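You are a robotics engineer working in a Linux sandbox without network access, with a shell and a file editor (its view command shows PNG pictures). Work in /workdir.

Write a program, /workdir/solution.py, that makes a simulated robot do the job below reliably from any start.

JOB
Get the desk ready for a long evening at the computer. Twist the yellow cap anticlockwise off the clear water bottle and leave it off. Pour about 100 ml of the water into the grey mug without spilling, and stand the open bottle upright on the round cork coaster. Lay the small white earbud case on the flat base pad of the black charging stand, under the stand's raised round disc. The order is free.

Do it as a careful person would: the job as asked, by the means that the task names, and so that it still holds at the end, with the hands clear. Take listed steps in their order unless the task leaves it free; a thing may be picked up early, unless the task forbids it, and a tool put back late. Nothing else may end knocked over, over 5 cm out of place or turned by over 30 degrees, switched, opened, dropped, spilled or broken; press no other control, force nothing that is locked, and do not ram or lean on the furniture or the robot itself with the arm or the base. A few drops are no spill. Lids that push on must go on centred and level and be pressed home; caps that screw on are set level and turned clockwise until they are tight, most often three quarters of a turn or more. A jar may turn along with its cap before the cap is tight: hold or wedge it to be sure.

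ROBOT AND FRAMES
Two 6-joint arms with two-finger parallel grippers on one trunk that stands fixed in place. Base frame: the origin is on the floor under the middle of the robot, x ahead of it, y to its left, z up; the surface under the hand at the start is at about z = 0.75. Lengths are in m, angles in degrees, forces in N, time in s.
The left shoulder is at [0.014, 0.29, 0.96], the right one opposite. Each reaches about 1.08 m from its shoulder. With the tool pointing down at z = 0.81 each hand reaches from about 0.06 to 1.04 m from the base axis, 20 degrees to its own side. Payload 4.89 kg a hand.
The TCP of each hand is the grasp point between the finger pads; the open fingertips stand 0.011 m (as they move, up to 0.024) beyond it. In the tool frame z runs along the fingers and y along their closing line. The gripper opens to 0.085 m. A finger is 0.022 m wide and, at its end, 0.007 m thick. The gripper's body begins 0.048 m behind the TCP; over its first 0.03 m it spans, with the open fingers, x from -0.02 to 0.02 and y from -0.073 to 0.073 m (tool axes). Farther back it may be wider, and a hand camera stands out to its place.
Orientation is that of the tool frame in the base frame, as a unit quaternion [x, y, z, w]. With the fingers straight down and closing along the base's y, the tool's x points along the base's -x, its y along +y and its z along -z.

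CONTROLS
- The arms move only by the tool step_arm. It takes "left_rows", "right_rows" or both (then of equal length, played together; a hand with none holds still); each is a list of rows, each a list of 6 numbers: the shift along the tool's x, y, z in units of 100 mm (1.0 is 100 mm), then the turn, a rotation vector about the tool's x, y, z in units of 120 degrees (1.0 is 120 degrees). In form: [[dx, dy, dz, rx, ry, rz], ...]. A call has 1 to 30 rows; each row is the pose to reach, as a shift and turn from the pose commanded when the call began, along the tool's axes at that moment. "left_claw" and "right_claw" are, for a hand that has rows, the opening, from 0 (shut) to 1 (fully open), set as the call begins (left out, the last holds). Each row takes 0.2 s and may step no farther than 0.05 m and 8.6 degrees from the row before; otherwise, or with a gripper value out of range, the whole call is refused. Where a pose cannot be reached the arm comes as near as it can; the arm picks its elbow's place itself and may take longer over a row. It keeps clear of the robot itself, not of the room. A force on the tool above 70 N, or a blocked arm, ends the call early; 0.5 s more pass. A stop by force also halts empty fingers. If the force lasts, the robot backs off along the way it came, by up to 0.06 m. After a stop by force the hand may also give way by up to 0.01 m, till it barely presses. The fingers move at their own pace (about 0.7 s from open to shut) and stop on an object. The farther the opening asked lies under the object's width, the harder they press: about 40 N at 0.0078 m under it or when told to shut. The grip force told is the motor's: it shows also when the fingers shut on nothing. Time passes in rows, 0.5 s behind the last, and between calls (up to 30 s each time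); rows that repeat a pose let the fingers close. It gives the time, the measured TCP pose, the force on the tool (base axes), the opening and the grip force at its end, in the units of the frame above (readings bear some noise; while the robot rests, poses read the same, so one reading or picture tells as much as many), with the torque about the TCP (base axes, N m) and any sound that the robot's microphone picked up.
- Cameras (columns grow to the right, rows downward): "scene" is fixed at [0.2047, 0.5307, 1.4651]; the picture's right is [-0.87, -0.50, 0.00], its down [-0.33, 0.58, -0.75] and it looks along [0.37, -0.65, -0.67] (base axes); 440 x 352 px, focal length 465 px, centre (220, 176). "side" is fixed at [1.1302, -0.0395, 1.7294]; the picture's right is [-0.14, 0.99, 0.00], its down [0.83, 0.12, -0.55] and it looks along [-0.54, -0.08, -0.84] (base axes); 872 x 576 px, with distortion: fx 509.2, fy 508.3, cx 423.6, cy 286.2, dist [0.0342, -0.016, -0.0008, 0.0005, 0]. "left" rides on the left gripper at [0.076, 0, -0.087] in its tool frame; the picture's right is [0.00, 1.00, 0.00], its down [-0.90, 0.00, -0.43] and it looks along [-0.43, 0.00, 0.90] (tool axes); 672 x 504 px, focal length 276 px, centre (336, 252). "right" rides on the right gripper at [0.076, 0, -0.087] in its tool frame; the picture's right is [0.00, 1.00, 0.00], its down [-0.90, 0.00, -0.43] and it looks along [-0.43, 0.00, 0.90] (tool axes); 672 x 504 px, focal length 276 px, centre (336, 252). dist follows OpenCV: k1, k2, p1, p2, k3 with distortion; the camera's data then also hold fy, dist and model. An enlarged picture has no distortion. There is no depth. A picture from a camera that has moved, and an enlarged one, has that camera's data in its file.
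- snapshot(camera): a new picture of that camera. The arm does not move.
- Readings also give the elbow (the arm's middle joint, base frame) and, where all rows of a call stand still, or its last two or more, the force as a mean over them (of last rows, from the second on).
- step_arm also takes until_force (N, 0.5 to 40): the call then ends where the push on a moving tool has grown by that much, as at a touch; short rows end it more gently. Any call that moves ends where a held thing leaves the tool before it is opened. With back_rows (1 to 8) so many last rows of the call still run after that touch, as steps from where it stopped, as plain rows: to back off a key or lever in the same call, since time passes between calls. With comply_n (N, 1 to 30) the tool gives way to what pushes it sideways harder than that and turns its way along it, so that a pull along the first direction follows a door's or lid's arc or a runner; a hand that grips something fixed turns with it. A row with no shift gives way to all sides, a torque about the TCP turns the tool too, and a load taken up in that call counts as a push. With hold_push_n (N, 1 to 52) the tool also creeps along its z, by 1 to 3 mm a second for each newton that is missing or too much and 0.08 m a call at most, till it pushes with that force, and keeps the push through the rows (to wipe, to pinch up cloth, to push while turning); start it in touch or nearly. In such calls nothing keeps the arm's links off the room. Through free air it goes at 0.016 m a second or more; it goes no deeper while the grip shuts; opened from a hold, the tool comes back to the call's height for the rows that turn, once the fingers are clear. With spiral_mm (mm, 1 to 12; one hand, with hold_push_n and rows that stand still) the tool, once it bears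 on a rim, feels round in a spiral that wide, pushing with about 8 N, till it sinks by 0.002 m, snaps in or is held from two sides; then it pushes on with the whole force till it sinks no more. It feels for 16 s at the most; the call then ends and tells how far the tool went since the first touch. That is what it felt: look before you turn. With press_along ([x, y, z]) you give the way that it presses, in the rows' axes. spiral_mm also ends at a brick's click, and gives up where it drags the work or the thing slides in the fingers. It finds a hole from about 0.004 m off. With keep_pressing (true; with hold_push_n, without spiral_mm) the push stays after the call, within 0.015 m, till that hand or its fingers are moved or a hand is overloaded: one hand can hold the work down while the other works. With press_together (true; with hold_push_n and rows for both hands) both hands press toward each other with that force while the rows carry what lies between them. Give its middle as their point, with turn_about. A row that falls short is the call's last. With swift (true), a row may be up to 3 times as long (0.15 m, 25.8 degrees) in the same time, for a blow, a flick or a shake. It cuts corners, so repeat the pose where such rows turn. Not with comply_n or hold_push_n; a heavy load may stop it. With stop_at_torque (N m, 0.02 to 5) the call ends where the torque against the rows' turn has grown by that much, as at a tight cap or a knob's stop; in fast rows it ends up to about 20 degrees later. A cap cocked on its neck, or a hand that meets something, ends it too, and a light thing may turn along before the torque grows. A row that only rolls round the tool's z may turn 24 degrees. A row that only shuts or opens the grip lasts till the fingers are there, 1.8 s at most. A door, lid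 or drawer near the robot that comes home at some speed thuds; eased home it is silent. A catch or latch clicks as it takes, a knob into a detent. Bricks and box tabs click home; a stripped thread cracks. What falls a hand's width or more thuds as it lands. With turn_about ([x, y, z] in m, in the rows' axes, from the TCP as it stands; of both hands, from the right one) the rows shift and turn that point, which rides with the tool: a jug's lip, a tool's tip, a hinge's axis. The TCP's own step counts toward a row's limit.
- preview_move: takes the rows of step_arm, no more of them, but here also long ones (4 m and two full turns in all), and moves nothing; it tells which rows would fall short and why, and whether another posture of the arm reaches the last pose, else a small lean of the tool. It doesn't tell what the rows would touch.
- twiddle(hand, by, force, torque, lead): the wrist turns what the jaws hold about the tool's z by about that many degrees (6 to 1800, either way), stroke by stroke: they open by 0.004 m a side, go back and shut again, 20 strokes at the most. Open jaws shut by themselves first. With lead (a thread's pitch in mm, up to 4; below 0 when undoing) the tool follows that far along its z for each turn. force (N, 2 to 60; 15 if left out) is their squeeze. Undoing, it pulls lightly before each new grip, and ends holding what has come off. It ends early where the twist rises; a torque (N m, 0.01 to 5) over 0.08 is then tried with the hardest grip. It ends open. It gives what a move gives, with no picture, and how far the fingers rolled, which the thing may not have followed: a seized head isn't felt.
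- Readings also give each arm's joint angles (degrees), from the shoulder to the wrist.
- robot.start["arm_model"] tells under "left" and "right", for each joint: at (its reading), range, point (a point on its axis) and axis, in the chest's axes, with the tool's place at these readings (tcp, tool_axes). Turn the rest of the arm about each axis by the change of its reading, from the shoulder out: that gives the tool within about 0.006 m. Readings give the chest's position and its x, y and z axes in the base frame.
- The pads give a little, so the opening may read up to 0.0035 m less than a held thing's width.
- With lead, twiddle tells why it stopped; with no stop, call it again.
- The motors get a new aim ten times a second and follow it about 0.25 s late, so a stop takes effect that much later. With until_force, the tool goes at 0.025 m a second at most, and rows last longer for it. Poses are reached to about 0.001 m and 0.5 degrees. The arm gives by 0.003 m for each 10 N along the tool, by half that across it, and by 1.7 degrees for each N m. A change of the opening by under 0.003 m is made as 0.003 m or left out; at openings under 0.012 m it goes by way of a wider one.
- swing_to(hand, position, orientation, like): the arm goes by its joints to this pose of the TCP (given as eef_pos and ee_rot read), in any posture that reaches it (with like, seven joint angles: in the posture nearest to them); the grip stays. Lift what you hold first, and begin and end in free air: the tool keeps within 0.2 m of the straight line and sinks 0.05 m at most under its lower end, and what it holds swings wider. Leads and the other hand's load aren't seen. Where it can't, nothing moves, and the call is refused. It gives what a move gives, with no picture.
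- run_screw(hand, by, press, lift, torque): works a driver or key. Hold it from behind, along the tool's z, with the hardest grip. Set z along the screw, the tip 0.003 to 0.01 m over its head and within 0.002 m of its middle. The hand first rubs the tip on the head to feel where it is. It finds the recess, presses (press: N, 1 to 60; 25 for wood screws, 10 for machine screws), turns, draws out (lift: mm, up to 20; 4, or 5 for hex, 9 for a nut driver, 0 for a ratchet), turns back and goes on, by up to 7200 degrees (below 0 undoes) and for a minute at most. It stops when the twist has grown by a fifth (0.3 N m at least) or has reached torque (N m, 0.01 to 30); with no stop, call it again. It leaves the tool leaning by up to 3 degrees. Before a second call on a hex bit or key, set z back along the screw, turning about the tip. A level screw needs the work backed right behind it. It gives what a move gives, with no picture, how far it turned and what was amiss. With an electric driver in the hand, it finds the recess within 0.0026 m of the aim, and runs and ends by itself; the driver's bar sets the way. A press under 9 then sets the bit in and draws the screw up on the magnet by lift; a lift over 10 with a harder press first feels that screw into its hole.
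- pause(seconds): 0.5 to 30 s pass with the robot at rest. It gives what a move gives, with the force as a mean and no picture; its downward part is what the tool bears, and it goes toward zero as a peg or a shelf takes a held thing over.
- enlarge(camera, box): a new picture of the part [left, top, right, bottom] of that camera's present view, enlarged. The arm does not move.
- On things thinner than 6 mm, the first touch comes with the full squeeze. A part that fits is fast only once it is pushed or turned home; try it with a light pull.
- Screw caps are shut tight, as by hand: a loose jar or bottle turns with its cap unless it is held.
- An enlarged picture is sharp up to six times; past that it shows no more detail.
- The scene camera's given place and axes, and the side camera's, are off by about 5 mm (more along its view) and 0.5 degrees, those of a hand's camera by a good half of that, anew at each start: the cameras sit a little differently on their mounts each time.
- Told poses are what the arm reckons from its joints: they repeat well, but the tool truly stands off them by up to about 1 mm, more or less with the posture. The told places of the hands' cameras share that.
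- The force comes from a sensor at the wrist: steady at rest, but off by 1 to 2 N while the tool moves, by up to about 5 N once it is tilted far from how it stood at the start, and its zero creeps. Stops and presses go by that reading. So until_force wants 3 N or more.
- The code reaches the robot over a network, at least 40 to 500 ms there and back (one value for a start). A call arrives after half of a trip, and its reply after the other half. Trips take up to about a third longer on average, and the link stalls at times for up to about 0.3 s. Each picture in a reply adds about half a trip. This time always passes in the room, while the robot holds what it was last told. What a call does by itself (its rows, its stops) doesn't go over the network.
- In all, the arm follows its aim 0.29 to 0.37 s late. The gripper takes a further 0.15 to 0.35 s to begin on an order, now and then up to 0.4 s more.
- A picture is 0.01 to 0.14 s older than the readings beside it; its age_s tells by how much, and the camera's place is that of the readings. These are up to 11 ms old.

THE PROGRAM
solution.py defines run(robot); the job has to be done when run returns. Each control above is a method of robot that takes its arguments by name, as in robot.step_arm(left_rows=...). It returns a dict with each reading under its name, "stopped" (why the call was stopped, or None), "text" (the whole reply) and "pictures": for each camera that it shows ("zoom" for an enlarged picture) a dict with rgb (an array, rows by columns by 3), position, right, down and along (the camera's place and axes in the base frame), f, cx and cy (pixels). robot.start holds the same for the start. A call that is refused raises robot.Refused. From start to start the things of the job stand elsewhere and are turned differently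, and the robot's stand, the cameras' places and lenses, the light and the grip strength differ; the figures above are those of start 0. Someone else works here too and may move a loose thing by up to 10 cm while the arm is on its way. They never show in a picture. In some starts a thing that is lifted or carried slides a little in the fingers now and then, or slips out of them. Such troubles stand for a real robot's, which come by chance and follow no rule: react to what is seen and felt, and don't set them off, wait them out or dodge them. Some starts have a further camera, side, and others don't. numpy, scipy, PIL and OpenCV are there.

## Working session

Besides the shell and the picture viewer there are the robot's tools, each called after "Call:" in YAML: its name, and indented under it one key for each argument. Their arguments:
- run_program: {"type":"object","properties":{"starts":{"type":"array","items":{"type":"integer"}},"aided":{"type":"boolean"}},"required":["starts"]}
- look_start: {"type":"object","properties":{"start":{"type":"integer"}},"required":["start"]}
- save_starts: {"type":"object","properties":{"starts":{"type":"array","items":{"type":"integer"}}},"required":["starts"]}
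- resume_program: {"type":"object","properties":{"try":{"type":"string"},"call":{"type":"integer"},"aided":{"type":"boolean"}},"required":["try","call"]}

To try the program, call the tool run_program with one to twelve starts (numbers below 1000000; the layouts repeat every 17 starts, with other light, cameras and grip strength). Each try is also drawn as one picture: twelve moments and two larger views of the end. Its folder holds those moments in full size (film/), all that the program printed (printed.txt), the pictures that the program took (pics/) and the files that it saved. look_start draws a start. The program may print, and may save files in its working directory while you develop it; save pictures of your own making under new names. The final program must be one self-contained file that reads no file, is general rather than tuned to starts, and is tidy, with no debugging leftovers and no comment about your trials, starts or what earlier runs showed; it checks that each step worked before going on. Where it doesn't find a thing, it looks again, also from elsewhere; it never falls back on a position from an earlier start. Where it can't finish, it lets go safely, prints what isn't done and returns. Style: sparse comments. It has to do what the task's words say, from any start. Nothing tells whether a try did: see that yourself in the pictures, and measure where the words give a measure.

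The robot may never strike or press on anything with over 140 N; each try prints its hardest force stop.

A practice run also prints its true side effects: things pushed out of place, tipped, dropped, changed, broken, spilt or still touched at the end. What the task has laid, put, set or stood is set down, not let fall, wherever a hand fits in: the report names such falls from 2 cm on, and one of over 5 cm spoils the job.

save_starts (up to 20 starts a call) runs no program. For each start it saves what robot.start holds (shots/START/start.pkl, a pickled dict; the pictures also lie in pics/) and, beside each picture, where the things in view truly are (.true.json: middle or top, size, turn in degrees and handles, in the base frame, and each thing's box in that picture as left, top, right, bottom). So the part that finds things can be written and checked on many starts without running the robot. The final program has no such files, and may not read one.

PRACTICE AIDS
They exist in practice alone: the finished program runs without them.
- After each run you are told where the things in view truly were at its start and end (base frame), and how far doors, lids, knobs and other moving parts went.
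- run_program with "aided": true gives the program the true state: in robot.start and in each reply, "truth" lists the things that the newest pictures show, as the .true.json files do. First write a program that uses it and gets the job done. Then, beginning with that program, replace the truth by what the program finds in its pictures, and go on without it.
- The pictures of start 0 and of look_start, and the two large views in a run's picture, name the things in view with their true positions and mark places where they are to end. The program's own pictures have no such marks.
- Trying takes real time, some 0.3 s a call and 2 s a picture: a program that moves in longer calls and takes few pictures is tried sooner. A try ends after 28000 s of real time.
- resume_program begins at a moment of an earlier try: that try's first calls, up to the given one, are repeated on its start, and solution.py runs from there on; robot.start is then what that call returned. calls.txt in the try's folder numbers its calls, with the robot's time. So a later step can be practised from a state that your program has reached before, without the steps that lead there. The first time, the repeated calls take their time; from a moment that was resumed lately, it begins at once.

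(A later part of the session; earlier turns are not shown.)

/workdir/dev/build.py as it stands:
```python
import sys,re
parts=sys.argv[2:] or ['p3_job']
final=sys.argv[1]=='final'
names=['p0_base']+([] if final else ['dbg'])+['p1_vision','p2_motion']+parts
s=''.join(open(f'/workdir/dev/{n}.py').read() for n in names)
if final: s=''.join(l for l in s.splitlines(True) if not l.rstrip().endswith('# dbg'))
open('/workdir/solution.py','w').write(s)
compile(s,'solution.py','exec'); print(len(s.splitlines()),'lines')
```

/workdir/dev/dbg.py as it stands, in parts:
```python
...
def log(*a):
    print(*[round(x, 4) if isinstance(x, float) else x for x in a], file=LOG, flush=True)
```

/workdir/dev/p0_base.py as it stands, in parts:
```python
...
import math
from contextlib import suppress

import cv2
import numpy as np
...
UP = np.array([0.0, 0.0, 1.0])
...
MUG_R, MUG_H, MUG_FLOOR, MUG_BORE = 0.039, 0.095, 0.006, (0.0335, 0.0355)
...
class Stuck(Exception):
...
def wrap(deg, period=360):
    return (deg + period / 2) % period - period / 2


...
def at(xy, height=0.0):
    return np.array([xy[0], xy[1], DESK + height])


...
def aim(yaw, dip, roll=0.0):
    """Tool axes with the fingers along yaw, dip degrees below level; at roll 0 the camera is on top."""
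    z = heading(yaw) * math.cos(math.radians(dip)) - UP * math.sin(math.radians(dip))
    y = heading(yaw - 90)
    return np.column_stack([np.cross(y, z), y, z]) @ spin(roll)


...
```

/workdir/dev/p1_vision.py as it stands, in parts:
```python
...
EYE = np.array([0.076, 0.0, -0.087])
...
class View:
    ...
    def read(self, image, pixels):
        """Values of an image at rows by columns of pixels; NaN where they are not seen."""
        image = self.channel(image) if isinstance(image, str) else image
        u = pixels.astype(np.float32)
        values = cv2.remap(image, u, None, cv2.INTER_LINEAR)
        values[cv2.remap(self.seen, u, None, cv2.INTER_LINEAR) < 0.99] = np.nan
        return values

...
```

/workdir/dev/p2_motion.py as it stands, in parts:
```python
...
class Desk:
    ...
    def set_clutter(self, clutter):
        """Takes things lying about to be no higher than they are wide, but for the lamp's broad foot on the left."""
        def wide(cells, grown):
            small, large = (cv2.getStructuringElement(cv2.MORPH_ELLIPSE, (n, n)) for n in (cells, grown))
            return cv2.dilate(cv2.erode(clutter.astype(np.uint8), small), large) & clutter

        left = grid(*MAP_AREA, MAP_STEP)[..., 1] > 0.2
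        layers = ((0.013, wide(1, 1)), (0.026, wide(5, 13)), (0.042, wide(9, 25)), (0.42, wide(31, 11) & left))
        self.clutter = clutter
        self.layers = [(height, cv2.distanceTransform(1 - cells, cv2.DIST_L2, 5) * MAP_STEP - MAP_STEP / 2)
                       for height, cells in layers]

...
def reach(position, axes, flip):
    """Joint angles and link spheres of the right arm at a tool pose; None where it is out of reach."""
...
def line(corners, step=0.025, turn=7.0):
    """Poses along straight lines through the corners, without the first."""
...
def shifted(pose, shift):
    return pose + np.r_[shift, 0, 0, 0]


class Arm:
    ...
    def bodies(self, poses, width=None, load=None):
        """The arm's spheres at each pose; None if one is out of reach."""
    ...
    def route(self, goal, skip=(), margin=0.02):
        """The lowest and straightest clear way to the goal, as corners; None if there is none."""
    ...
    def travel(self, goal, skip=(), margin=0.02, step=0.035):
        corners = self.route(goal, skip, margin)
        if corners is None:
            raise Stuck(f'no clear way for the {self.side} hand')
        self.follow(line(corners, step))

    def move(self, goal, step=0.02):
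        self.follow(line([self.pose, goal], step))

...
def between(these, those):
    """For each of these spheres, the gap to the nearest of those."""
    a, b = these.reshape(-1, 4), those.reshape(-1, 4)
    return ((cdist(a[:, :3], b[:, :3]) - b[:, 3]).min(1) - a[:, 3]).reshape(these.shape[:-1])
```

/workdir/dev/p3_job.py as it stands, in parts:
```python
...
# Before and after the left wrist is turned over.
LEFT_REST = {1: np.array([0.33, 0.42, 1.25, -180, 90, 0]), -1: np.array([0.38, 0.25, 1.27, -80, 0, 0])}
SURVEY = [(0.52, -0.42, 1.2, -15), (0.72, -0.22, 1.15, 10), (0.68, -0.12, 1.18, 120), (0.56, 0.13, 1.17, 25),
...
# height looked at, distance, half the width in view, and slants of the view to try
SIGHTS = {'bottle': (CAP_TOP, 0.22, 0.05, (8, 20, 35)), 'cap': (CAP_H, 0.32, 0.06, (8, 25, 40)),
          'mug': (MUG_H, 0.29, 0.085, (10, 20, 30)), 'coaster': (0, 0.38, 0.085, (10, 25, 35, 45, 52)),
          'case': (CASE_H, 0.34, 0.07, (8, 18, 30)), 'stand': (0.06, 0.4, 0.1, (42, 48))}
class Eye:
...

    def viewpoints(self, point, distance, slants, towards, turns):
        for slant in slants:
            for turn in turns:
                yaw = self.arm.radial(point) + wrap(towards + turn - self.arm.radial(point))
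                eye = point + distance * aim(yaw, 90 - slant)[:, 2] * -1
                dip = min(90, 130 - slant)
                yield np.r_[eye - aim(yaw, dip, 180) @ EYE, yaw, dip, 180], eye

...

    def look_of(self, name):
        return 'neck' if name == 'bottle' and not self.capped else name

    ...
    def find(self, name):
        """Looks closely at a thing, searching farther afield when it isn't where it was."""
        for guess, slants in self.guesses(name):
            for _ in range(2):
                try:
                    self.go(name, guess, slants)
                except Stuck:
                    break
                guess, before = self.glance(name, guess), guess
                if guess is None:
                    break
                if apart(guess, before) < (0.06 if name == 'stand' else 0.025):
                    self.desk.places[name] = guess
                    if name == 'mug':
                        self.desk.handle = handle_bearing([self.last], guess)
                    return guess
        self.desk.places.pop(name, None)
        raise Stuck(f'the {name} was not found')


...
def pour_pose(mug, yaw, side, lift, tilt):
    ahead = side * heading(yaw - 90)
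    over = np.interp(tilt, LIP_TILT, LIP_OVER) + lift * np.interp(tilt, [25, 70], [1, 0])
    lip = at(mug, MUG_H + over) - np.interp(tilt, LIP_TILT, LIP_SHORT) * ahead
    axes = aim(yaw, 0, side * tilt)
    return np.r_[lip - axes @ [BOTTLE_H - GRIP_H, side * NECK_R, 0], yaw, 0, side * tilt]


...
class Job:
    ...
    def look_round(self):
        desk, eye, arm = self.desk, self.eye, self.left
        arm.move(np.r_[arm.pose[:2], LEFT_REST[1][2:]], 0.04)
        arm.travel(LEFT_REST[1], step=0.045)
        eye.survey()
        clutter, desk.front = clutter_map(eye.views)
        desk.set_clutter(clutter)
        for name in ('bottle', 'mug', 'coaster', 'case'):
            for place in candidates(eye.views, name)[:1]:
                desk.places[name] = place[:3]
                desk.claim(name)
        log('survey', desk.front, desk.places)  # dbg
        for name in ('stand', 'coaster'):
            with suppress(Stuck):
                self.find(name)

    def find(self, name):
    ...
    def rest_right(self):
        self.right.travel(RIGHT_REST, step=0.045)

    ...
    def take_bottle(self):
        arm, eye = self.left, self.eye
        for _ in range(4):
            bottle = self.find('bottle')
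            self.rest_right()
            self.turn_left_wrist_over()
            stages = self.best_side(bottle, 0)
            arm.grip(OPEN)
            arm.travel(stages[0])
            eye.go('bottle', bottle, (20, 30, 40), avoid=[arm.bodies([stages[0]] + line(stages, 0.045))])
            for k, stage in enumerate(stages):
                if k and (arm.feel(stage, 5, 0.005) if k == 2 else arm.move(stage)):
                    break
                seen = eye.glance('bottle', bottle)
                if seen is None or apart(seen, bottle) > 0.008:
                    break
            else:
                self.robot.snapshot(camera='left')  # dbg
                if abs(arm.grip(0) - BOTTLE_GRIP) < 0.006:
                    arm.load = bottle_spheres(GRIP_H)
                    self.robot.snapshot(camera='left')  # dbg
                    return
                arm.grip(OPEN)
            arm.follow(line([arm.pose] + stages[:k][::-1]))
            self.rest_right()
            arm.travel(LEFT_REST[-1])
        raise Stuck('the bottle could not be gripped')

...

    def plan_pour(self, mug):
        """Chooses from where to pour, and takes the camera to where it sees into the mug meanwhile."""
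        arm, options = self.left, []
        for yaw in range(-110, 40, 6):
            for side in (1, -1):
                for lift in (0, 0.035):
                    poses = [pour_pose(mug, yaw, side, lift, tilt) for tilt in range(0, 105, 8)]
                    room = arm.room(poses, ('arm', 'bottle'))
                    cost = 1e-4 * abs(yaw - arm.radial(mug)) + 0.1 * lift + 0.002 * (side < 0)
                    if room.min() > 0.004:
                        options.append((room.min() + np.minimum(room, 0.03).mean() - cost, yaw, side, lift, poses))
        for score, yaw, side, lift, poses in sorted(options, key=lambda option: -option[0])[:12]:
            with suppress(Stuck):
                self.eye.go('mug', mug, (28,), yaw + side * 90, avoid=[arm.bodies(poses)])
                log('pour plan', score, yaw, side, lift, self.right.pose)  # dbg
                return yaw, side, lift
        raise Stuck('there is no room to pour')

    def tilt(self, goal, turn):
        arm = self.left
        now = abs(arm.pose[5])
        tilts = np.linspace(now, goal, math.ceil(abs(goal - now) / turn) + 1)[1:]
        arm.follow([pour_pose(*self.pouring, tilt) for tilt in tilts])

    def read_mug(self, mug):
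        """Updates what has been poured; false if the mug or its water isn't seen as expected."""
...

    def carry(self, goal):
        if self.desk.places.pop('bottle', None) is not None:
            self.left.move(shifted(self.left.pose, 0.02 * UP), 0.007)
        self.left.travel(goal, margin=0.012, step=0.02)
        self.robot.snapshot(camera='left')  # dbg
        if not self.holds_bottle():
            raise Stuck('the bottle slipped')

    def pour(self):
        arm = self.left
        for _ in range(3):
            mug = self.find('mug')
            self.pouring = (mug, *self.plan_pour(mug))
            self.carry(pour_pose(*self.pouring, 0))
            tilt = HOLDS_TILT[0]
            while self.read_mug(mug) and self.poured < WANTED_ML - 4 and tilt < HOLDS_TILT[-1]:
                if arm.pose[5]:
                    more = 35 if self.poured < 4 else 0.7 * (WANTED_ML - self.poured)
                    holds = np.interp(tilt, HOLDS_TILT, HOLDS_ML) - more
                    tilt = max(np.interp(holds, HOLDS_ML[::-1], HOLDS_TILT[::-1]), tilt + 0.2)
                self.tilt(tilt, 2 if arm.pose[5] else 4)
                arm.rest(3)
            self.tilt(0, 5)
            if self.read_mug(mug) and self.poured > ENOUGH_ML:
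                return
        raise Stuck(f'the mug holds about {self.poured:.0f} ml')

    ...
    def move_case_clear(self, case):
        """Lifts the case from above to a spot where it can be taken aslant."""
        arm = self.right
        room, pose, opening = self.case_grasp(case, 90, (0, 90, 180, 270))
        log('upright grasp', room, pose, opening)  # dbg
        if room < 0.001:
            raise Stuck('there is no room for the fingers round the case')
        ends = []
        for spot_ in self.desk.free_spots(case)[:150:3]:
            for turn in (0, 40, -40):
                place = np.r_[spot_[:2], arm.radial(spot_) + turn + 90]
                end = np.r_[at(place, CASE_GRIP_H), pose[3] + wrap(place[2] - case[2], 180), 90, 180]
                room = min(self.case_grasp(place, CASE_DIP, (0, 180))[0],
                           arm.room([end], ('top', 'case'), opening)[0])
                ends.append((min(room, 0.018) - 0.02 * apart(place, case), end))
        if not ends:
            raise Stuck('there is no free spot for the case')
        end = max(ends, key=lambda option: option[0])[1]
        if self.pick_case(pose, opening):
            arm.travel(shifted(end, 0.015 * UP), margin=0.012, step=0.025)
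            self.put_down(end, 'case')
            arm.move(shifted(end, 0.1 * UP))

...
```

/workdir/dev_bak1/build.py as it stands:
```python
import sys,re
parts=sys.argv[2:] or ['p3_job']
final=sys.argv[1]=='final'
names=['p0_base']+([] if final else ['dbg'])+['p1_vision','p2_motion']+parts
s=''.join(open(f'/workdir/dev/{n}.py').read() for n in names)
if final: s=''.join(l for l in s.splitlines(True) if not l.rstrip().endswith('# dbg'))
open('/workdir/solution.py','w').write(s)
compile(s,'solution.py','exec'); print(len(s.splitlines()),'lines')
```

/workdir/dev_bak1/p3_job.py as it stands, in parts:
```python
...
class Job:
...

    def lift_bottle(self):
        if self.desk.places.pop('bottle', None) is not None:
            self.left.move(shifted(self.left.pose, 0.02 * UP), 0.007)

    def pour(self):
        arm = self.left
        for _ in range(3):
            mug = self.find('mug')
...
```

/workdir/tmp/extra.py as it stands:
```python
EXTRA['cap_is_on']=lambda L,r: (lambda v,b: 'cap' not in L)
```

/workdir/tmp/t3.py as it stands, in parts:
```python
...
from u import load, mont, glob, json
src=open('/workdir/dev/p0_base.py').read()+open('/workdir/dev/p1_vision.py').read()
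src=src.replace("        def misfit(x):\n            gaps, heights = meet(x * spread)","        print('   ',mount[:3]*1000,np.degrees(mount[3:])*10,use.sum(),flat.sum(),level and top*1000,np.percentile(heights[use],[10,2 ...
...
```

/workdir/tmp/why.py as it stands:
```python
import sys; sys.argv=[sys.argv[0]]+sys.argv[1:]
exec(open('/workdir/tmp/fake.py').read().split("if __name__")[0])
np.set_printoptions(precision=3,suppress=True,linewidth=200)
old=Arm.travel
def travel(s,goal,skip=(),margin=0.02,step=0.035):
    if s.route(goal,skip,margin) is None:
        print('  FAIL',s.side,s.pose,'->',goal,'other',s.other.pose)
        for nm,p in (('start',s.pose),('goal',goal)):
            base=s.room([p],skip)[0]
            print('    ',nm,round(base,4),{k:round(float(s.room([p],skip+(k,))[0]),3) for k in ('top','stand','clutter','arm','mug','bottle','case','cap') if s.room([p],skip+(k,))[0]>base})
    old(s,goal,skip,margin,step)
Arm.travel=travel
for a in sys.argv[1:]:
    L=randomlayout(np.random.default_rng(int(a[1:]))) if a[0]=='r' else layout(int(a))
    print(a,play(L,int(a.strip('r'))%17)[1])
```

```bash
cd /workdir/tmp; python3 why.py 0 5 2>&1 | cut -c1-250 | head -24; python3 fake.py 3 | tail -12 | cut -c1-200; cat > t9.py <<'E'
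exec(open('/workdir/tmp/fake.py').read().split("if __name__")[0])
m=np.array([1,-1,1])
for z in (1.05,1.15,1.25,1.3):
  for x,y,yaw in ((0.38,0.25,-80),(0.4,0.15,-80),(0.45,0.15,-70),(0.5,0.2,-60),(0.42,0.1,-70),(0.526,0.06,-70),(0.4,0.25,-60)):
    r=reach(np.array([x,y,z])*m,aim(yaw,0,0)*np.outer(m,m),-1)
    print(z,x,y,yaw,None if r is None else np.round(r[0]))
E
python3 t9.py
```

```text
  FAIL left [  0.452   0.146   1.026 -30.      0.      0.   ] -> [  0.38   0.25   1.27 -80.     0.     0.  ] other [  0.45  -0.42   1.2    0.    90.   180.  ]
     start 0.0589 {'bottle': 0.095}
     goal -1.0 {}
0 ok  sim 234s cpu 1s regrasp 0 carry {'cap': 0.25, 'bottle': 0.15, 'case': 0.09} (['The mug holds about 99 ml.'], ['trouble no clear way for the left hand'])
  FAIL left [  0.617  -0.069   0.86  -65.      0.      0.   ] -> [  0.384  -0.164   0.897 -50.      0.      0.   ] other [   0.515   -0.053    1.014 -140.      90.     180.   ]
     start 0.02 {'top': 0.025}
     goal 0.039 {'mug': 0.057}
  FAIL left [  0.617  -0.069   0.86  -65.      0.      0.   ] -> [  0.384  -0.164   0.897 -50.      0.      0.   ] other [   0.515   -0.053    1.014 -140.      90.     180.   ]
     start 0.02 {'top': 0.025}
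     goal 0.039 {'mug': 0.057}
  FAIL left [  0.617  -0.069   0.86  -65.      0.      0.   ] -> [  0.384  -0.164   0.897 -50.      0.      0.   ] other [   0.515   -0.053    1.014 -140.      90.     180.   ]
     start 0.02 {'top': 0.025}
     goal 0.039 {'mug': 0.057}
  FAIL left [  0.617  -0.069   0.86  -65.      0.      0.   ] -> [  0.384  -0.164   0.897 -50.      0.      0.   ] other [   0.515   -0.053    1.014 -140.      90.     180.   ]
     start 0.02 {'top': 0.025}
     goal 0.039 {'mug': 0.057}
  FAIL left [  0.595  -0.02    1.02  -85.      0.      0.   ] -> [  0.38   0.25   1.27 -80.     0.     0.  ] other [  0.45  -0.42   1.2    0.    90.   180.  ]
     start 0.054 {'bottle': 0.056}
     goal -1.0 {}
  FAIL left [  0.6   -0.08   0.86 -85.     0.     0.  ] -> [  0.384  -0.164   0.897 -50.      0.      0.   ] other [   0.515   -0.053    1.014 -140.      90.     180.   ]
     start 0.02 {'top': 0.029}
     goal 0.039 {'mug': 0.057}
  FAIL left [  0.6   -0.08   0.86 -85.     0.     0.  ] -> [  0.384  -0.164   0.897 -50.      0.      0.   ] other [   0.495   -0.037    1.014 -115.      90.     180.   ]
     start 0.02 {'top': 0.034}
upright grasp 0.00017241808826697004 [  0.795   -0.076    0.7755 112.      90.     180.    ] 0.06
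trouble there is no room for the fingers round the case
on pad None [ 0.947 -0.024 11.   ]
slanted grasp -0.008773288623632658 [  0.7922  -0.0771   0.7755  22.      50.     180.    ]
upright grasp 0.00017241808826697004 [  0.795   -0.076    0.7755 112.      90.     180.    ] 0.06
trouble there is no room for the fingers round the case
on pad None [ 0.947 -0.024 11.   ]
slanted grasp -0.008773288623632658 [  0.7922  -0.0771   0.7755  22.      50.     180.    ]
upright grasp 0.00017241808826697004 [  0.795   -0.076    0.7755 112.      90.     180.    ] 0.06
trouble there is no room for the fingers round the case
bottle on coaster [ 0.494  0.166 -5.   ] [0.494 0.166 0.   ]
BAD sim 231s cpu 1s regrasp 4 carry {'cap': 0.25, 'bottle': 0.15} (['Not done: laying the earbud case on the stand; there is no room for the fingers round the case', 'The mug holds about 99 ml.'], ['t
1.05 0.38 0.25 -80 None
1.05 0.4 0.15 -80 None
1.05 0.45 0.15 -70 [-18.  -5. 131.  37.  -2.   0.]
1.05 0.5 0.2 -60 [-23.  -3. 130.  37.  -7.   0.]
1.05 0.42 0.1 -70 [ -9.  -8. 134.  36. -11.   0.]
1.05 0.526 0.06 -70 [ -0.   9. 117.  36. -20.   0.]
1.05 0.4 0.25 -60 None
1.15 0.38 0.25 -80 None
1.15 0.4 0.15 -80 None
1.15 0.45 0.15 -70 [-18. -12. 121.  19.  -2.   0.]
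1.15 0.5 0.2 -60 [-23. -11. 120.  19.  -7.   0.]
1.15 0.42 0.1 -70 [ -9. -15. 123.  18. -11.   0.]
1.15 0.526 0.06 -70 [ -0.   2. 108.  20. -20.   0.]
1.15 0.4 0.25 -60 None
1.25 0.38 0.25 -80 None
1.25 0.4 0.15 -80 None
1.25 0.45 0.15 -70 [-18. -15. 108.   3.  -2.   0.]
1.25 0.5 0.2 -60 [-23. -14. 107.   3.  -7.   0.]
1.25 0.42 0.1 -70 [ -9. -18. 110.   2. -11.   0.]
1.25 0.526 0.06 -70 [ -0.  -1.  96.   5. -20.   0.]
1.25 0.4 0.25 -60 None
1.3 0.38 0.25 -80 None
1.3 0.4 0.15 -80 None
1.3 0.45 0.15 -70 [-18. -15. 101.  -4.  -2.   0.]
1.3 0.5 0.2 -60 [-23. -14. 100.  -4.  -7.   0.]
1.3 0.42 0.1 -70 [ -9. -18. 103.  -5. -11.   0.]
1.3 0.526 0.06 -70 [ -0.  -1.  89.  -2. -20.   0.]
1.3 0.4 0.25 -60 None
```

```bash
cd /workdir; python3 - <<'E'
p='dev/p2_motion.py'; s=open(p).read()
s=s.replace("wide(5, 13)","wide(5, 9)").replace("wide(9, 25)","wide(9, 17)")
open(p,'w').write(s)
p='dev/p3_job.py'; s=open(p).read()
s=s.replace("-1: np.array([0.38, 0.25, 1.27, -80, 0, 0])","-1: np.array([0.52, 0.38, 1.29, -10, 0, 0])")
s=s.replace("(8, 20, 35)), 'cap'","(8, 20, 35, 48)), 'cap'")
a=s.index("    def viewpoints(");b=s.index("    def look_of(")
s=s[:a]+'''    def viewpoint(self, name, near, slants=None, towards=None, avoid=()):
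        """A pose within reach from which the camera has a free view of a place; None if there is none."""
        height, distance, half, usual = SIGHTS[name]
        point, arm = at(near, height), self.arm
        radial = arm.radial(point)
        towards = radial if towards is None else towards
        blockers = [b for b in (*avoid, arm.other.bodies([arm.other.pose])) if b is not None]
        for farther, slant, turn in product((1, 1.25, 1.55), slants or usual, (0, 25, -25, 50, -50, 80, -80)):
            yaw, dip = radial + wrap(towards + turn - radial), min(90, 130 - slant)
            eye = point - farther * distance * aim(yaw, 90 - slant)[:, 2]
            pose = np.r_[eye - aim(yaw, dip, 180) @ EYE, yaw, dip, 180]
            sight = np.c_[np.linspace(eye, point, 12), np.linspace(0, 0.4 * half, 12)][:-3]
            free = min(self.desk.room(sight, (name, 'top', 'clutter', 'coaster')).min(),
                       *(between(sight, b).min() for b in blockers), 1)
            if free > 0 and arm.room([pose], avoid=avoid)[0] > 0.03 and arm.route(pose) is not None:
                return pose
        return None

    def go(self, name, near, slants=None, avoid=()):
        pose = self.viewpoint(name, near, slants, avoid=avoid)
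        if pose is not None:
            self.arm.travel(pose, step=0.045)
        return pose is not None

'''+s[b:]
s=s.replace('''                try:
                    self.go(name, guess, slants)
                except Stuck:
                    break
''','''                if not self.go(name, guess, slants):
                    break
''')
s=s.replace('''            eye.go('bottle', bottle, (20, 30, 40), avoid=[arm.bodies([stages[0]] + line(stages, 0.045))])
''','''            if not eye.go('bottle', bottle, (20, 30, 40), [arm.bodies([stages[0]] + line(stages, 0.045))]):
                raise Stuck('the bottle cannot be watched')
''')
a=s.index("    def plan_pour(");b=s.index("    def tilt(")
s=s[:a]+'''    def plan_pour(self, mug):
        """Chooses from where to pour, and from where the camera sees into the mug meanwhile."""
        arm, options, plans = self.left, [], []
        for yaw, side, lift in product(range(-110, 40, 6), (1, -1), (0, 0.035)):
            poses = [pour_pose(mug, yaw, side, lift, tilt) for tilt in range(0, 105, 8)]
            room = arm.room(poses, ('arm',))
            cost = 1e-4 * abs(yaw - arm.radial(mug)) + 0.1 * lift + 0.002 * (side < 0)
            if room.min() > 0.004:
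                options.append((room.min() + np.minimum(room, 0.03).mean() - cost, (mug, yaw, side, lift), poses))
        for score, pouring, poses in sorted(options, key=lambda option: -option[0]):
            way = arm.route(poses[0], margin=0.012)
            here, arm.pose = arm.pose, poses[0]
            watch = way and self.eye.viewpoint('mug', mug, (28,), pouring[1] + 90 * pouring[2], [arm.bodies(poses)])
            arm.pose = here
            if watch is not None:
                far = np.linalg.norm(watch[:3] - at(mug, MUG_H))
                plans.append((score - 0.15 * max(corner[2] for corner in way) - 0.1 * far, pouring, watch))
            if len(plans) == 16:
                break
        if not plans:
            raise Stuck('there is no room to pour')
        log('pour plan', max(plans, key=lambda plan: plan[0]))  # dbg
        return max(plans, key=lambda plan: plan[0])[1:]

'''+s[b:]
s=s.replace('''    def carry(self, goal):
        if self.desk.places.pop('bottle', None) is not None:
            self.left.move(shifted(self.left.pose, 0.02 * UP), 0.007)
''','''    def lift_bottle(self):
        if self.desk.places.pop('bottle', None) is not None:
            self.left.move(shifted(self.left.pose, 0.02 * UP), 0.007)

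    def carry(self, goal):
        self.lift_bottle()
''')
s=s.replace('''            self.pouring = (mug, *self.plan_pour(mug))
            self.carry(pour_pose(*self.pouring, 0))
''','''            self.rest_right()
            self.lift_bottle()
            self.pouring, watch = self.plan_pour(mug)
            self.carry(pour_pose(*self.pouring, 0))
            self.right.travel(watch, step=0.045)
''')
s=s.replace('''            with suppress(Stuck):
                self.rest_right()
            self.carry(shifted(end, 0.015''','''            self.rest_right()
            self.carry(shifted(end, 0.015''')
s=s.replace("if room < 0.001:\n            raise Stuck('there is no room for the fingers","if room < -0.004:\n            raise Stuck('there is no room for the fingers")
open(p,'w').write(s)
p='dev/p0_base.py'; s=open(p).read()
s=s.replace("from contextlib import suppress\n","from contextlib import suppress\nfrom itertools import product\n")
open(p,'w').write(s)
E
python3 dev/build.py dev; cd tmp; (python3 fake.py all 0 > o0.txt 2>&1 & python3 fake.py all 1 > o1.txt 2>&1; wait); cat o0.txt o1.txt | cut -c1-300
```

```text
1339 lines
0 ok  sim 235s cpu 2s regrasp 0 carry {'cap': 0.25, 'bottle': 0.12, 'case': 0.07} 
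2 ok  sim 241s cpu 2s regrasp 0 carry {'cap': 0.25, 'bottle': 0.15, 'case': 0.09} 
4 ok  sim 241s cpu 2s regrasp 0 carry {'cap': 0.25, 'bottle': 0.15, 'case': 0.09} 
6 ok  sim 237s cpu 2s regrasp 0 carry {'cap': 0.25, 'bottle': 0.15, 'case': 0.09} 
8 ok  sim 229s cpu 1s regrasp 0 carry {'cap': 0.25, 'bottle': 0.13, 'case': 0.09} 
10 ok  sim 235s cpu 1s regrasp 0 carry {'cap': 0.25, 'bottle': 0.15, 'case': 0.09} 
12 ok  sim 240s cpu 2s regrasp 0 carry {'cap': 0.25, 'bottle': 0.15, 'case': 0.09} 
14 ok  sim 231s cpu 2s regrasp 0 carry {'cap': 0.25, 'bottle': 0.15, 'case': 0.09} 
16 ok  sim 262s cpu 2s regrasp 1 carry {'cap': 0.25, 'bottle': 0.15, 'case': 0.09} 
1 ok  sim 265s cpu 3s regrasp 1 carry {'cap': 0.25, 'bottle': 0.15, 'case': 0.12} 
3 ok  sim 251s cpu 2s regrasp 1 carry {'cap': 0.25, 'bottle': 0.15, 'case': 0.09} 
5 ok  sim 256s cpu 2s regrasp 1 carry {'cap': 0.25, 'bottle': 0.15, 'case': 0.09} 
7 ok  sim 238s cpu 2s regrasp 0 carry {'cap': 0.25, 'bottle': 0.21, 'case': 0.09} 
9 ok  sim 222s cpu 1s regrasp 0 carry {'cap': 0.25, 'bottle': 0.12, 'case': 0.09} 
11 ok  sim 259s cpu 3s regrasp 1 carry {'cap': 0.25, 'bottle': 0.15, 'case': 0.09} 
13 ok  sim 269s cpu 3s regrasp 1 carry {'cap': 0.25, 'bottle': 0.15, 'case': 0.07} 
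15 ok  sim 227s cpu 2s regrasp 0 carry {'cap': 0.25, 'bottle': 0.15, 'case': 0.09} 
```

Call:
run_program:
  starts: [52,53,54,55,56,57]

```text
start 52: the program ran to its end; ended at 386 s after 178 calls; force stops 0; side effects: none; picture: runs/012_start52/film.png
truly, at the start (base frame, m): water bottle middle [0.634, -0.092, 0.856], turned -153.0 degrees; mug middle [0.612, -0.293, 0.797], turned 54.0 degrees; coaster top [0.611, 0.133, 0.756], turned -152.0 degrees; earbud case middle [0.608, -0.451, 0.758], turned 18.0 degrees; charging stand base pad top [0.997, -0.074, 0.767], turned -79.0 degrees; lid middle [0.634, -0.092, 0.96], turned -153.0 degrees; earbud case lid middle [0.608, -0.451, 0.771], turned to -0.0 degrees (shut 0.0, open 105.0); paint brush middle [0.767, -0.515, 0.758], turned -99.0 degrees; red usb stick middle [0.765, -0.376, 0.754], turned 45.0 degrees; second control key middle [0.848, -0.459, 0.776], slid to -0.0 (shut 0.0, open 0.004); menu key middle [0.849, -0.435, 0.776], slid to -0.0 (shut 0.0, open 0.004); function key middle [0.85, -0.412, 0.776], slid to -0.0 (shut 0.0, open 0.004); second alt key middle [0.851, -0.388, 0.776], slid to -0.0 (shut 0.0, open 0.004); second shift key middle [0.867, -0.446, 0.776], slid to -0.0 (shut 0.0, open 0.004); slash key middle [0.869, -0.41, 0.776], slid to -0.0 (shut 0.0, open 0.004); full-stop key middle [0.87, -0.391, 0.776], slid to -0.0 (shut 0.0, open 0.004)
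truly, at the end (base frame, m): water bottle middle [0.612, 0.13, 0.862], turned -146.0 degrees; mug middle [0.612, -0.293, 0.797], turned 54.0 degrees; coaster top [0.611, 0.133, 0.756], turned -152.0 degrees; earbud case middle [0.998, -0.076, 0.775], turned 100.0 degrees; charging stand base pad top [0.997, -0.074, 0.767], turned -79.0 degrees
truly, parts that move: earbud case lid turns from 0 (shut) to 105 (open) degrees: -0 at the start, -0 to -0 on the way, 0 at the end; second control key slides from 0 (shut) to 4 (open) mm: -0 at the start, -0 to -0 on the way, -0 at the end; menu key slides from 0 (shut) to 4 (open) mm: -0 at the start, -0 to -0 on the way, -0 at the end; function key slides from 0 (shut) to 4 (open) mm: -0 at the start, -0 to -0 on the way, -0 at the end; second alt key slides from 0 (shut) to 4 (open) mm: -0 at the start, -0 to -0 on the way, -0 at the end; second shift key slides from 0 (shut) to 4 (open) mm: -0 at the start, -0 to -0 on the way, -0 at the end; slash key slides from 0 (shut) to 4 (open) mm: -0 at the start, -0 to -0 on the way, -0 at the end; full-stop key slides from 0 (shut) to 4 (open) mm: -0 at the start, -0 to -0 on the way, -0 at the end
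The mug holds about 103 ml.

start 53: the program ran to its end; ended at 289 s after 142 calls; force stops 0; side effects: none; picture: runs/012_start53/film.png
truly, at the start (base frame, m): water bottle middle [0.52, 0.12, 0.856], turned 42.0 degrees; mug middle [0.633, -0.21, 0.797], turned -53.0 degrees; coaster top [0.549, 0.378, 0.756], turned 168.0 degrees; earbud case middle [0.597, -0.05, 0.758], turned -33.0 degrees; charging stand base pad top [0.997, 0.026, 0.767], turned -79.0 degrees; lid middle [0.52, 0.12, 0.96], turned 42.0 degrees; earbud case lid middle [0.597, -0.05, 0.771], turned to -0.0 degrees (shut 0.0, open 105.0); pen middle [0.733, -0.05, 0.755], turned -88.0 degrees; desk lamp middle [0.696, 0.592, 0.955], turned 85.0 degrees; long watch strap middle [0.777, -0.05, 0.752], turned to 0.8 degrees (shut -20.0, open 75.0); smart watch middle [0.775, 0.015, 0.755], turned 2.0 degrees; red usb stick middle [0.765, -0.276, 0.754], turned 45.0 degrees; alt key middle [0.857, -0.145, 0.776], slid to -0.0 (shut 0.0, open 0.004); system key middle [0.858, -0.122, 0.776], slid to -0.0 (shut 0.0, open 0.004); control key middle [0.859, -0.098, 0.776], slid to -0.0 (shut 0.0, open 0.004); space bar middle [0.854, -0.217, 0.776], slid to -0.0 (shut 0.0, open 0.004)
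truly, at the end (base frame, m): water bottle middle [0.55, 0.377, 0.862], turned 86.0 degrees; mug middle [0.633, -0.21, 0.797], turned -53.0 degrees; coaster top [0.549, 0.378, 0.756], turned 168.0 degrees; earbud case middle [1.001, 0.025, 0.775], turned -79.0 degrees; charging stand base pad top [0.997, 0.026, 0.767], turned -79.0 degrees
truly, parts that move: earbud case lid turns from 0 (shut) to 105 (open) degrees: -0 at the start, -0 to -0 on the way, -0 at the end; long watch strap turns from -20 (shut) to 75 (open) degrees: 0.8 at the start, 0.8 to 0.8 on the way, 0.8 at the end; alt key slides from 0 (shut) to 4 (open) mm: -0 at the start, -0 to -0 on the way, -0 at the end; system key slides from 0 (shut) to 4 (open) mm: -0 at the start, -0 to -0 on the way, -0 at the end; control key slides from 0 (shut) to 4 (open) mm: -0 at the start, -0 to -0 on the way, -0 at the end; space bar slides from 0 (shut) to 4 (open) mm: -0 at the start, -0 to -0 on the way, -0 at the end; letter z key slides from 0 (shut) to 4 (open) mm: -0 at the start, -0 to -0 on the way, -0 at the end; second alt key slides from 0 (shut) to 4 (open) mm: -0 at the start, -0 to -0 on the way, -0 at the end
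The mug holds about 104 ml.

start 54: the program ran to its end; ended at 332 s after 170 calls; force stops 0; side effects: none; picture: runs/012_start54/film.png
truly, at the start (base frame, m): water bottle middle [0.47, 0.054, 0.856], turned 143.0 degrees; mug middle [0.57, -0.126, 0.797], turned -38.0 degrees; coaster top [0.494, 0.166, 0.756], turned 87.0 degrees; earbud case middle [0.795, -0.076, 0.758], turned 112.0 degrees; charging stand base pad top [0.947, -0.024, 0.767], turned -79.0 degrees; lid middle [0.47, 0.054, 0.96], turned 143.0 degrees; desk lamp middle [0.646, 0.542, 0.955], turned 85.0 degrees; yellow pencil middle [0.742, 0.448, 0.828], turned -86.0 degrees; blue pencil middle [0.729, 0.449, 0.819], turned -86.0 degrees; pen pot middle [0.728, 0.435, 0.799], turned -90.0 degrees; coaster middle [0.494, 0.166, 0.753], turned 87.0 degrees
truly, at the end (base frame, m): water bottle middle [0.495, 0.166, 0.862], turned 144.0 degrees; mug middle [0.57, -0.126, 0.797], turned -38.0 degrees; coaster top [0.494, 0.166, 0.756], turned 87.0 degrees; earbud case middle [0.95, -0.024, 0.775], turned 101.0 degrees; charging stand base pad top [0.947, -0.024, 0.767], turned -79.0 degrees
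truly, parts that move: alt key slides from 0 (shut) to 4 (open) mm: -0 at the start, -0 to -0 on the way, -0 at the end; space bar slides from 0 (shut) to 4 (open) mm: -0 at the start, -0 to -0 on the way, -0 at the end; system key slides from 0 (shut) to 4 (open) mm: -0 at the start, -0 to -0 on the way, -0 at the end; letter c key slides from 0 (shut) to 4 (open) mm: -0 at the start, -0 to -0 on the way, -0 at the end; letter x key slides from 0 (shut) to 4 (open) mm: -0 at the start, -0 to -0 on the way, -0 at the end; letter v key slides from 0 (shut) to 4 (open) mm: -0 at the start, -0 to -0 on the way, -0 at the end; letter z key slides from 0 (shut) to 4 (open) mm: -0 at the start, -0 to -0 on the way, -0 at the end; monitor turns from -4 (shut) to 20 (open) degrees: -0 at the start, -0 to -0 on the way, -0 at the end
The mug holds about 105 ml.

start 55: the program ran to its end; ended at 452 s after 208 calls; force stops 0; side effects: none; picture: runs/012_start55/film.png
truly, at the start (base frame, m): water bottle middle [0.573, -0.065, 0.856], turned 118.0 degrees; mug middle [0.514, -0.392, 0.797], turned -71.0 degrees; coaster top [0.543, 0.189, 0.756], turned -83.0 degrees; earbud case middle [0.683, -0.288, 0.758], turned -176.0 degrees; charging stand base pad top [0.947, -0.074, 0.767], turned -79.0 degrees; lid middle [0.573, -0.065, 0.96], turned 118.0 degrees; coaster middle [0.543, 0.189, 0.753], turned -83.0 degrees; earbud case lid middle [0.683, -0.288, 0.771], turned to -0.0 degrees (shut 0.0, open 105.0); red usb stick middle [0.715, -0.376, 0.754], turned 45.0 degrees; blue phone middle [0.722, 0.105, 0.754], turned 11.0 degrees; space bar middle [0.804, -0.317, 0.776], slid to -0.0 (shut 0.0, open 0.004); yellow pencil middle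 [0.742, 0.398, 0.828], turned -86.0 degrees; second alt key middle [0.801, -0.388, 0.776], slid to -0.0 (shut 0.0, open 0.004); blue pencil middle [0.729, 0.399, 0.819], turned -86.0 degrees; pen middle [0.683, -0.15, 0.755], turned -88.0 degrees; desk lamp middle [0.646, 0.492, 0.955], turned 85.0 degrees
truly, at the end (base frame, m): water bottle middle [0.543, 0.189, 0.862], turned 141.0 degrees; mug middle [0.514, -0.392, 0.797], turned -71.0 degrees; coaster top [0.543, 0.189, 0.756], turned -83.0 degrees; earbud case middle [0.949, -0.075, 0.775], turned 102.0 degrees; charging stand base pad top [0.947, -0.074, 0.767], turned -79.0 degrees
truly, parts that move: earbud case lid turns from 0 (shut) to 105 (open) degrees: -0 at the start, -0.1 to 0.5 on the way, 0.3 at the end; space bar slides from 0 (shut) to 4 (open) mm: -0 at the start, -0 to -0 on the way, -0 at the end; second alt key slides from 0 (shut) to 4 (open) mm: -0 at the start, -0 to -0 on the way, -0 at the end; function key slides from 0 (shut) to 4 (open) mm: -0 at the start, -0 to -0 on the way, -0 at the end; alt key slides from 0 (shut) to 4 (open) mm: -0 at the start, -0 to -0 on the way, -0 at the end; letter n key slides from 0 (shut) to 4 (open) mm: -0 at the start, -0 to -0 on the way, -0 at the end; letter b key slides from 0 (shut) to 4 (open) mm: -0 at the start, -0 to -0 on the way, -0 at the end; letter m key slides from 0 (shut) to 4 (open) mm: -0 at the start, -0 to -0 on the way, -0 at the end
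The mug holds about 109 ml.

start 56: the program ran to its end; ended at 296 s after 148 calls; force stops 0; side effects: none; picture: runs/012_start56/film.png
truly, at the start (base frame, m): water bottle middle [0.617, -0.069, 0.856], turned -75.0 degrees; mug middle [0.469, -0.073, 0.797], turned 91.0 degrees; coaster top [0.521, 0.285, 0.756], turned 75.0 degrees; earbud case middle [0.802, -0.079, 0.758], turned 150.0 degrees; charging stand base pad top [0.947, -0.074, 0.767], turned -79.0 degrees; lid middle [0.617, -0.069, 0.96], turned -75.0 degrees; yellow pencil middle [0.742, 0.398, 0.828], turned -86.0 degrees; blue pencil middle [0.729, 0.399, 0.819], turned -86.0 degrees; desk lamp middle [0.646, 0.492, 0.955], turned 85.0 degrees; pen pot middle [0.728, 0.385, 0.799], turned -90.0 degrees; coaster middle [0.521, 0.285, 0.753], turned 75.0 degrees; red usb stick middle [0.715, -0.376, 0.754], turned 45.0 degrees; blue phone middle [0.722, 0.105, 0.754], turned 11.0 degrees; pen middle [0.683, -0.15, 0.755], turned -88.0 degrees; space bar middle [0.804, -0.317, 0.776], slid to -0.0 (shut 0.0, open 0.004); second alt key middle [0.801, -0.388, 0.776], slid to -0.0 (shut 0.0, open 0.004)
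truly, at the end (base frame, m): water bottle middle [0.521, 0.283, 0.862], turned 14.0 degrees; mug middle [0.469, -0.073, 0.797], turned 91.0 degrees; coaster top [0.521, 0.285, 0.756], turned 75.0 degrees; earbud case middle [0.948, -0.074, 0.775], turned 101.0 degrees; charging stand base pad top [0.947, -0.074, 0.767], turned -79.0 degrees; computer plug middle [0.823, 0.559, 1.36], turned -11.0 degrees; air conditioner plug middle [0.916, 0.542, 1.36], turned -11.0 degrees
truly, parts that move: space bar slides from 0 (shut) to 4 (open) mm: -0 at the start, -0 to -0 on the way, -0 at the end; second alt key slides from 0 (shut) to 4 (open) mm: -0 at the start, -0 to -0 on the way, -0 at the end; alt key slides from 0 (shut) to 4 (open) mm: -0 at the start, -0 to -0 on the way, -0 at the end; function key slides from 0 (shut) to 4 (open) mm: -0 at the start, -0 to -0 on the way, -0 at the end; letter b key slides from 0 (shut) to 4 (open) mm: -0 at the start, -0 to -0 on the way, -0 at the end; letter n key slides from 0 (shut) to 4 (open) mm: -0 at the start, -0 to -0 on the way, -0 at the end; letter v key slides from 0 (shut) to 4 (open) mm: -0 at the start, -0 to -0 on the way, -0 at the end; system key slides from 0 (shut) to 4 (open) mm: -0 at the start, -0 to -0 on the way, -0 at the end
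The mug holds about 98 ml.

start 57: the program ran to its end; ended at 320 s after 134 calls; force stops 0; side effects: none; picture: runs/012_start57/film.png
truly, at the start (base frame, m): water bottle middle [0.589, 0.065, 0.856], turned 127.0 degrees; mug middle [0.525, -0.376, 0.797], turned -83.0 degrees; coaster top [0.587, 0.314, 0.756], turned -167.0 degrees; earbud case middle [0.625, -0.135, 0.758], turned 46.0 degrees; charging stand base pad top [0.997, -0.024, 0.767], turned -79.0 degrees; lid middle [0.589, 0.065, 0.96], turned 127.0 degrees; coaster middle [0.587, 0.314, 0.753], turned -167.0 degrees; earbud case lid middle [0.625, -0.135, 0.771], turned to -0.0 degrees (shut 0.0, open 105.0)
truly, at the end (base frame, m): water bottle middle [0.588, 0.313, 0.862], turned 151.0 degrees; mug middle [0.525, -0.376, 0.797], turned -83.0 degrees; coaster top [0.587, 0.314, 0.756], turned -167.0 degrees; earbud case middle [0.998, -0.024, 0.775], turned 101.0 degrees; charging stand base pad top [0.997, -0.024, 0.767], turned -79.0 degrees; computer plug middle [0.873, 0.609, 1.36], turned -11.0 degrees
truly, parts that move: earbud case lid turns from 0 (shut) to 105 (open) degrees: -0 at the start, -0 to 0.2 on the way, 0.2 at the end; alt key slides from 0 (shut) to 4 (open) mm: -0 at the start, -0 to -0 on the way, -0 at the end; space bar slides from 0 (shut) to 4 (open) mm: -0 at the start, -0 to -0 on the way, -0 at the end; system key slides from 0 (shut) to 4 (open) mm: -0 at the start, -0 to -0 on the way, -0 at the end; letter c key slides from 0 (shut) to 4 (open) mm: -0 at the start, -0 to -0 on the way, -0 at the end; letter x key slides from 0 (shut) to 4 (open) mm: -0 at the start, -0 to -0 on the way, -0 at the end; letter v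 key slides from 0 (shut) to 4 (open) mm: -0 at the start, -0 to -0 on the way, -0 at the end; control key slides from 0 (shut) to 4 (open) mm: -0 at the start, -0 to -0 on the way, -0 at the end
The mug holds about 100 ml.
```

```bash
cd /workdir; cat > tmp/s.py <<'E'
import sys,glob,re
for R in sorted(sum([glob.glob('/workdir/runs/'+a) for a in sys.argv[1:]],[])):
    L=open(R+'/log.txt').read().splitlines()
    w=[l.split()[1:3] for l in L if l.startswith('water ')]
    print(R.split('/')[-1],' '.join(f"{abs(float(a)):.1f}:{b if b=='None' else round(float(b))}" for a,b in w))
    for l in L:
        if l.startswith('stopped') and 'force on the tool changed' in l: continue
        if l.startswith(('trouble','stopped','no touch','case not','case width')) or (l.startswith('glance') and l.endswith('None')): print('    ',l[:330])
        elif l.startswith('glance'):
            v=[float(x) for x in re.findall(r'-?\d+\.\d*',l)]
            if l.split()[1]!='stand' and ((v[0]-v[2])**2+(v[1]-v[3])**2)**.5>0.02: print('    ',l)
    print('    ',[l.split()[2] for l in L if l.startswith('cap top')],[re.findall(r'-?\d+\.\d*',l)[2] for l in L if l.startswith(('put','stood'))])
E
python3 tmp/s.py '012_*'
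```

```text
012_start52 0.0:6 45.0:7 74.6:4 79.5:27 82.2:65 83.3:91 83.6:103 0.0:103
     stopped: it has come off its thread and is still held [17.7, 23.7, 0.0, 84.3, 108.2, 89.9, -151.6] 0.0313
     glance case [ 0.879 -0.21 ] None
     glance case [ 0.879 -0.21 ] None
     glance case [ 0.878 -0.208] None
     trouble the case is not on the pad
     trouble there is no room for the fingers round the case
     ['0.8178661', '0.0'] ['-0.002', '0.0008', '0.0056', '0.0009']
012_start53 0.0:1 45.0:0 70.3:2 75.1:3 78.1:2 80.0:14 83.0:56 84.4:93 84.6:108 0.0:104
     stopped: it has come off its thread and is still held [38.6, 30.5, 0.0, 73.7, 104.2, 90.0, -151.1] 0.0312
     trouble the case is not on the pad
     ['1.0', '0.0'] ['0.0007', '0.0006', '0.']
012_start54 0.0:4 45.0:4 74.8:5 79.6:5 83.0:25 85.3:60 86.6:107 0.0:105
     stopped: it has come off its thread and is still held [36.6, 19.6, 0.0, 89.7, 109.3, 89.9, -152.1] 0.0313
     trouble the case is not on the pad
     trouble there is no room for the fingers round the case
     trouble there is no room for the fingers round the case
     glance bottle [0.4961 0.1666] None
     ['1.0', '0.0'] ['-0.0001', '0.0012', '0.0004', '0.0001']
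012_start55 0.0:1 45.0:1 70.3:0 75.1:0 78.1:0 80.0:0 81.8:31 84.0:73 84.9:92 85.1:95 85.3:112 0.0:109
     stopped: it has come off its thread and is still held [22.2, 19.0, 0.0, 90.8, 110.0, 89.9, -152.1] 0.0315
     stopped right stopped in row 8 (right hand): the held thing left the tool; the commanded pose is now the measured one [  0.7483  -0.2138   0.8445 -51.2855  50.     180.    ] [  0.8575  -0.0933   0.8045  11.222   50.     180.    ] [-1.7 -0.5  0.3] 0.0
     trouble the right hand stopped: stopped in row 8 (right hand): the held thing left the tool; the commanded pose is now the measured one
     glance case [ 0.682 -0.29 ] None
     glance case [ 0.83 -0.21] None
     glance case [ 0.805 -0.442] None
     case width 0.0615
     trouble the case is not on the pad
     ['0.8766897', '0.0'] ['-0.0022', '0.0007', '-0.0057', '0.0032']
012_start56 0.0:6 45.0:5 74.7:5 79.6:6 82.9:60 84.2:99 0.0:98
     stopped: it has come off its thread and is still held [20.1, 23.3, 0.0, 84.7, 108.2, 89.5, -151.9] 0.0312
     trouble the case is not on the pad
     ['0.94549423', '0.0'] ['0.0002', '-0.0002', '0.0003', '-0.0002']
012_start57 0.0:6 45.0:5 74.7:6 79.5:6 82.9:29 85.1:72 86.0:95 86.2:107 0.0:100
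     stopped: it has come off its thread and is still held [31.6, 31.6, 0.0, 72.0, 103.6, 89.9, -150.7] 0.0317
     ['1.0', '0.0'] ['0.0001', '-0.0004', '0.0003']
```

```bash
cd /workdir/tmp; (timeout 500 python3 fake.py rand 0 60 > o0.txt 2>&1 & timeout 500 python3 fake.py rand 60 120 > o1.txt 2>&1; wait); cat o0.txt o1.txt | sed 's/carry {[^}]*}//; s/Not done: //g' | cut -c1-260
```

```text
0 BAD sim 255s cpu 2s regrasp 0  (['opening the bottle, pouring and standing it on the coaster; the left hand has no room there', 'laying the earbud case on the stand; there is no room in front of the stand', 'The mug holds about 99 ml.'], ['trouble the left h
6 BAD sim 169s cpu 2s regrasp 0  (['opening the bottle, pouring and standing it on the coaster; the left hand has no room there', 'The mug holds about 0 ml.'], ['trouble the left hand has no room there', 'trouble the left hand has no room there', 'trouble the 
bad 2
70 BAD sim 232s cpu 1s regrasp 0  (['opening the bottle, pouring and standing it on the coaster; no clear way for the right hand', 'The mug holds about 0 ml.'], ['trouble no clear way for the right hand', 'trouble no clear way for the right hand', 'trouble no 
87 BAD sim 233s cpu 1s regrasp 0  (['opening the bottle, pouring and standing it on the coaster; no clear way for the right hand', 'The mug holds about 0 ml.'], ['trouble no clear way for the right hand', 'trouble no clear way for the right hand', 'trouble no 
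96 BAD sim 255s cpu 2s regrasp 0  (['opening the bottle, pouring and standing it on the coaster; the left hand has no room there', 'laying the earbud case on the stand; there is no room in front of the stand', 'The mug holds about 99 ml.'], ['trouble the left 
bad 3
```

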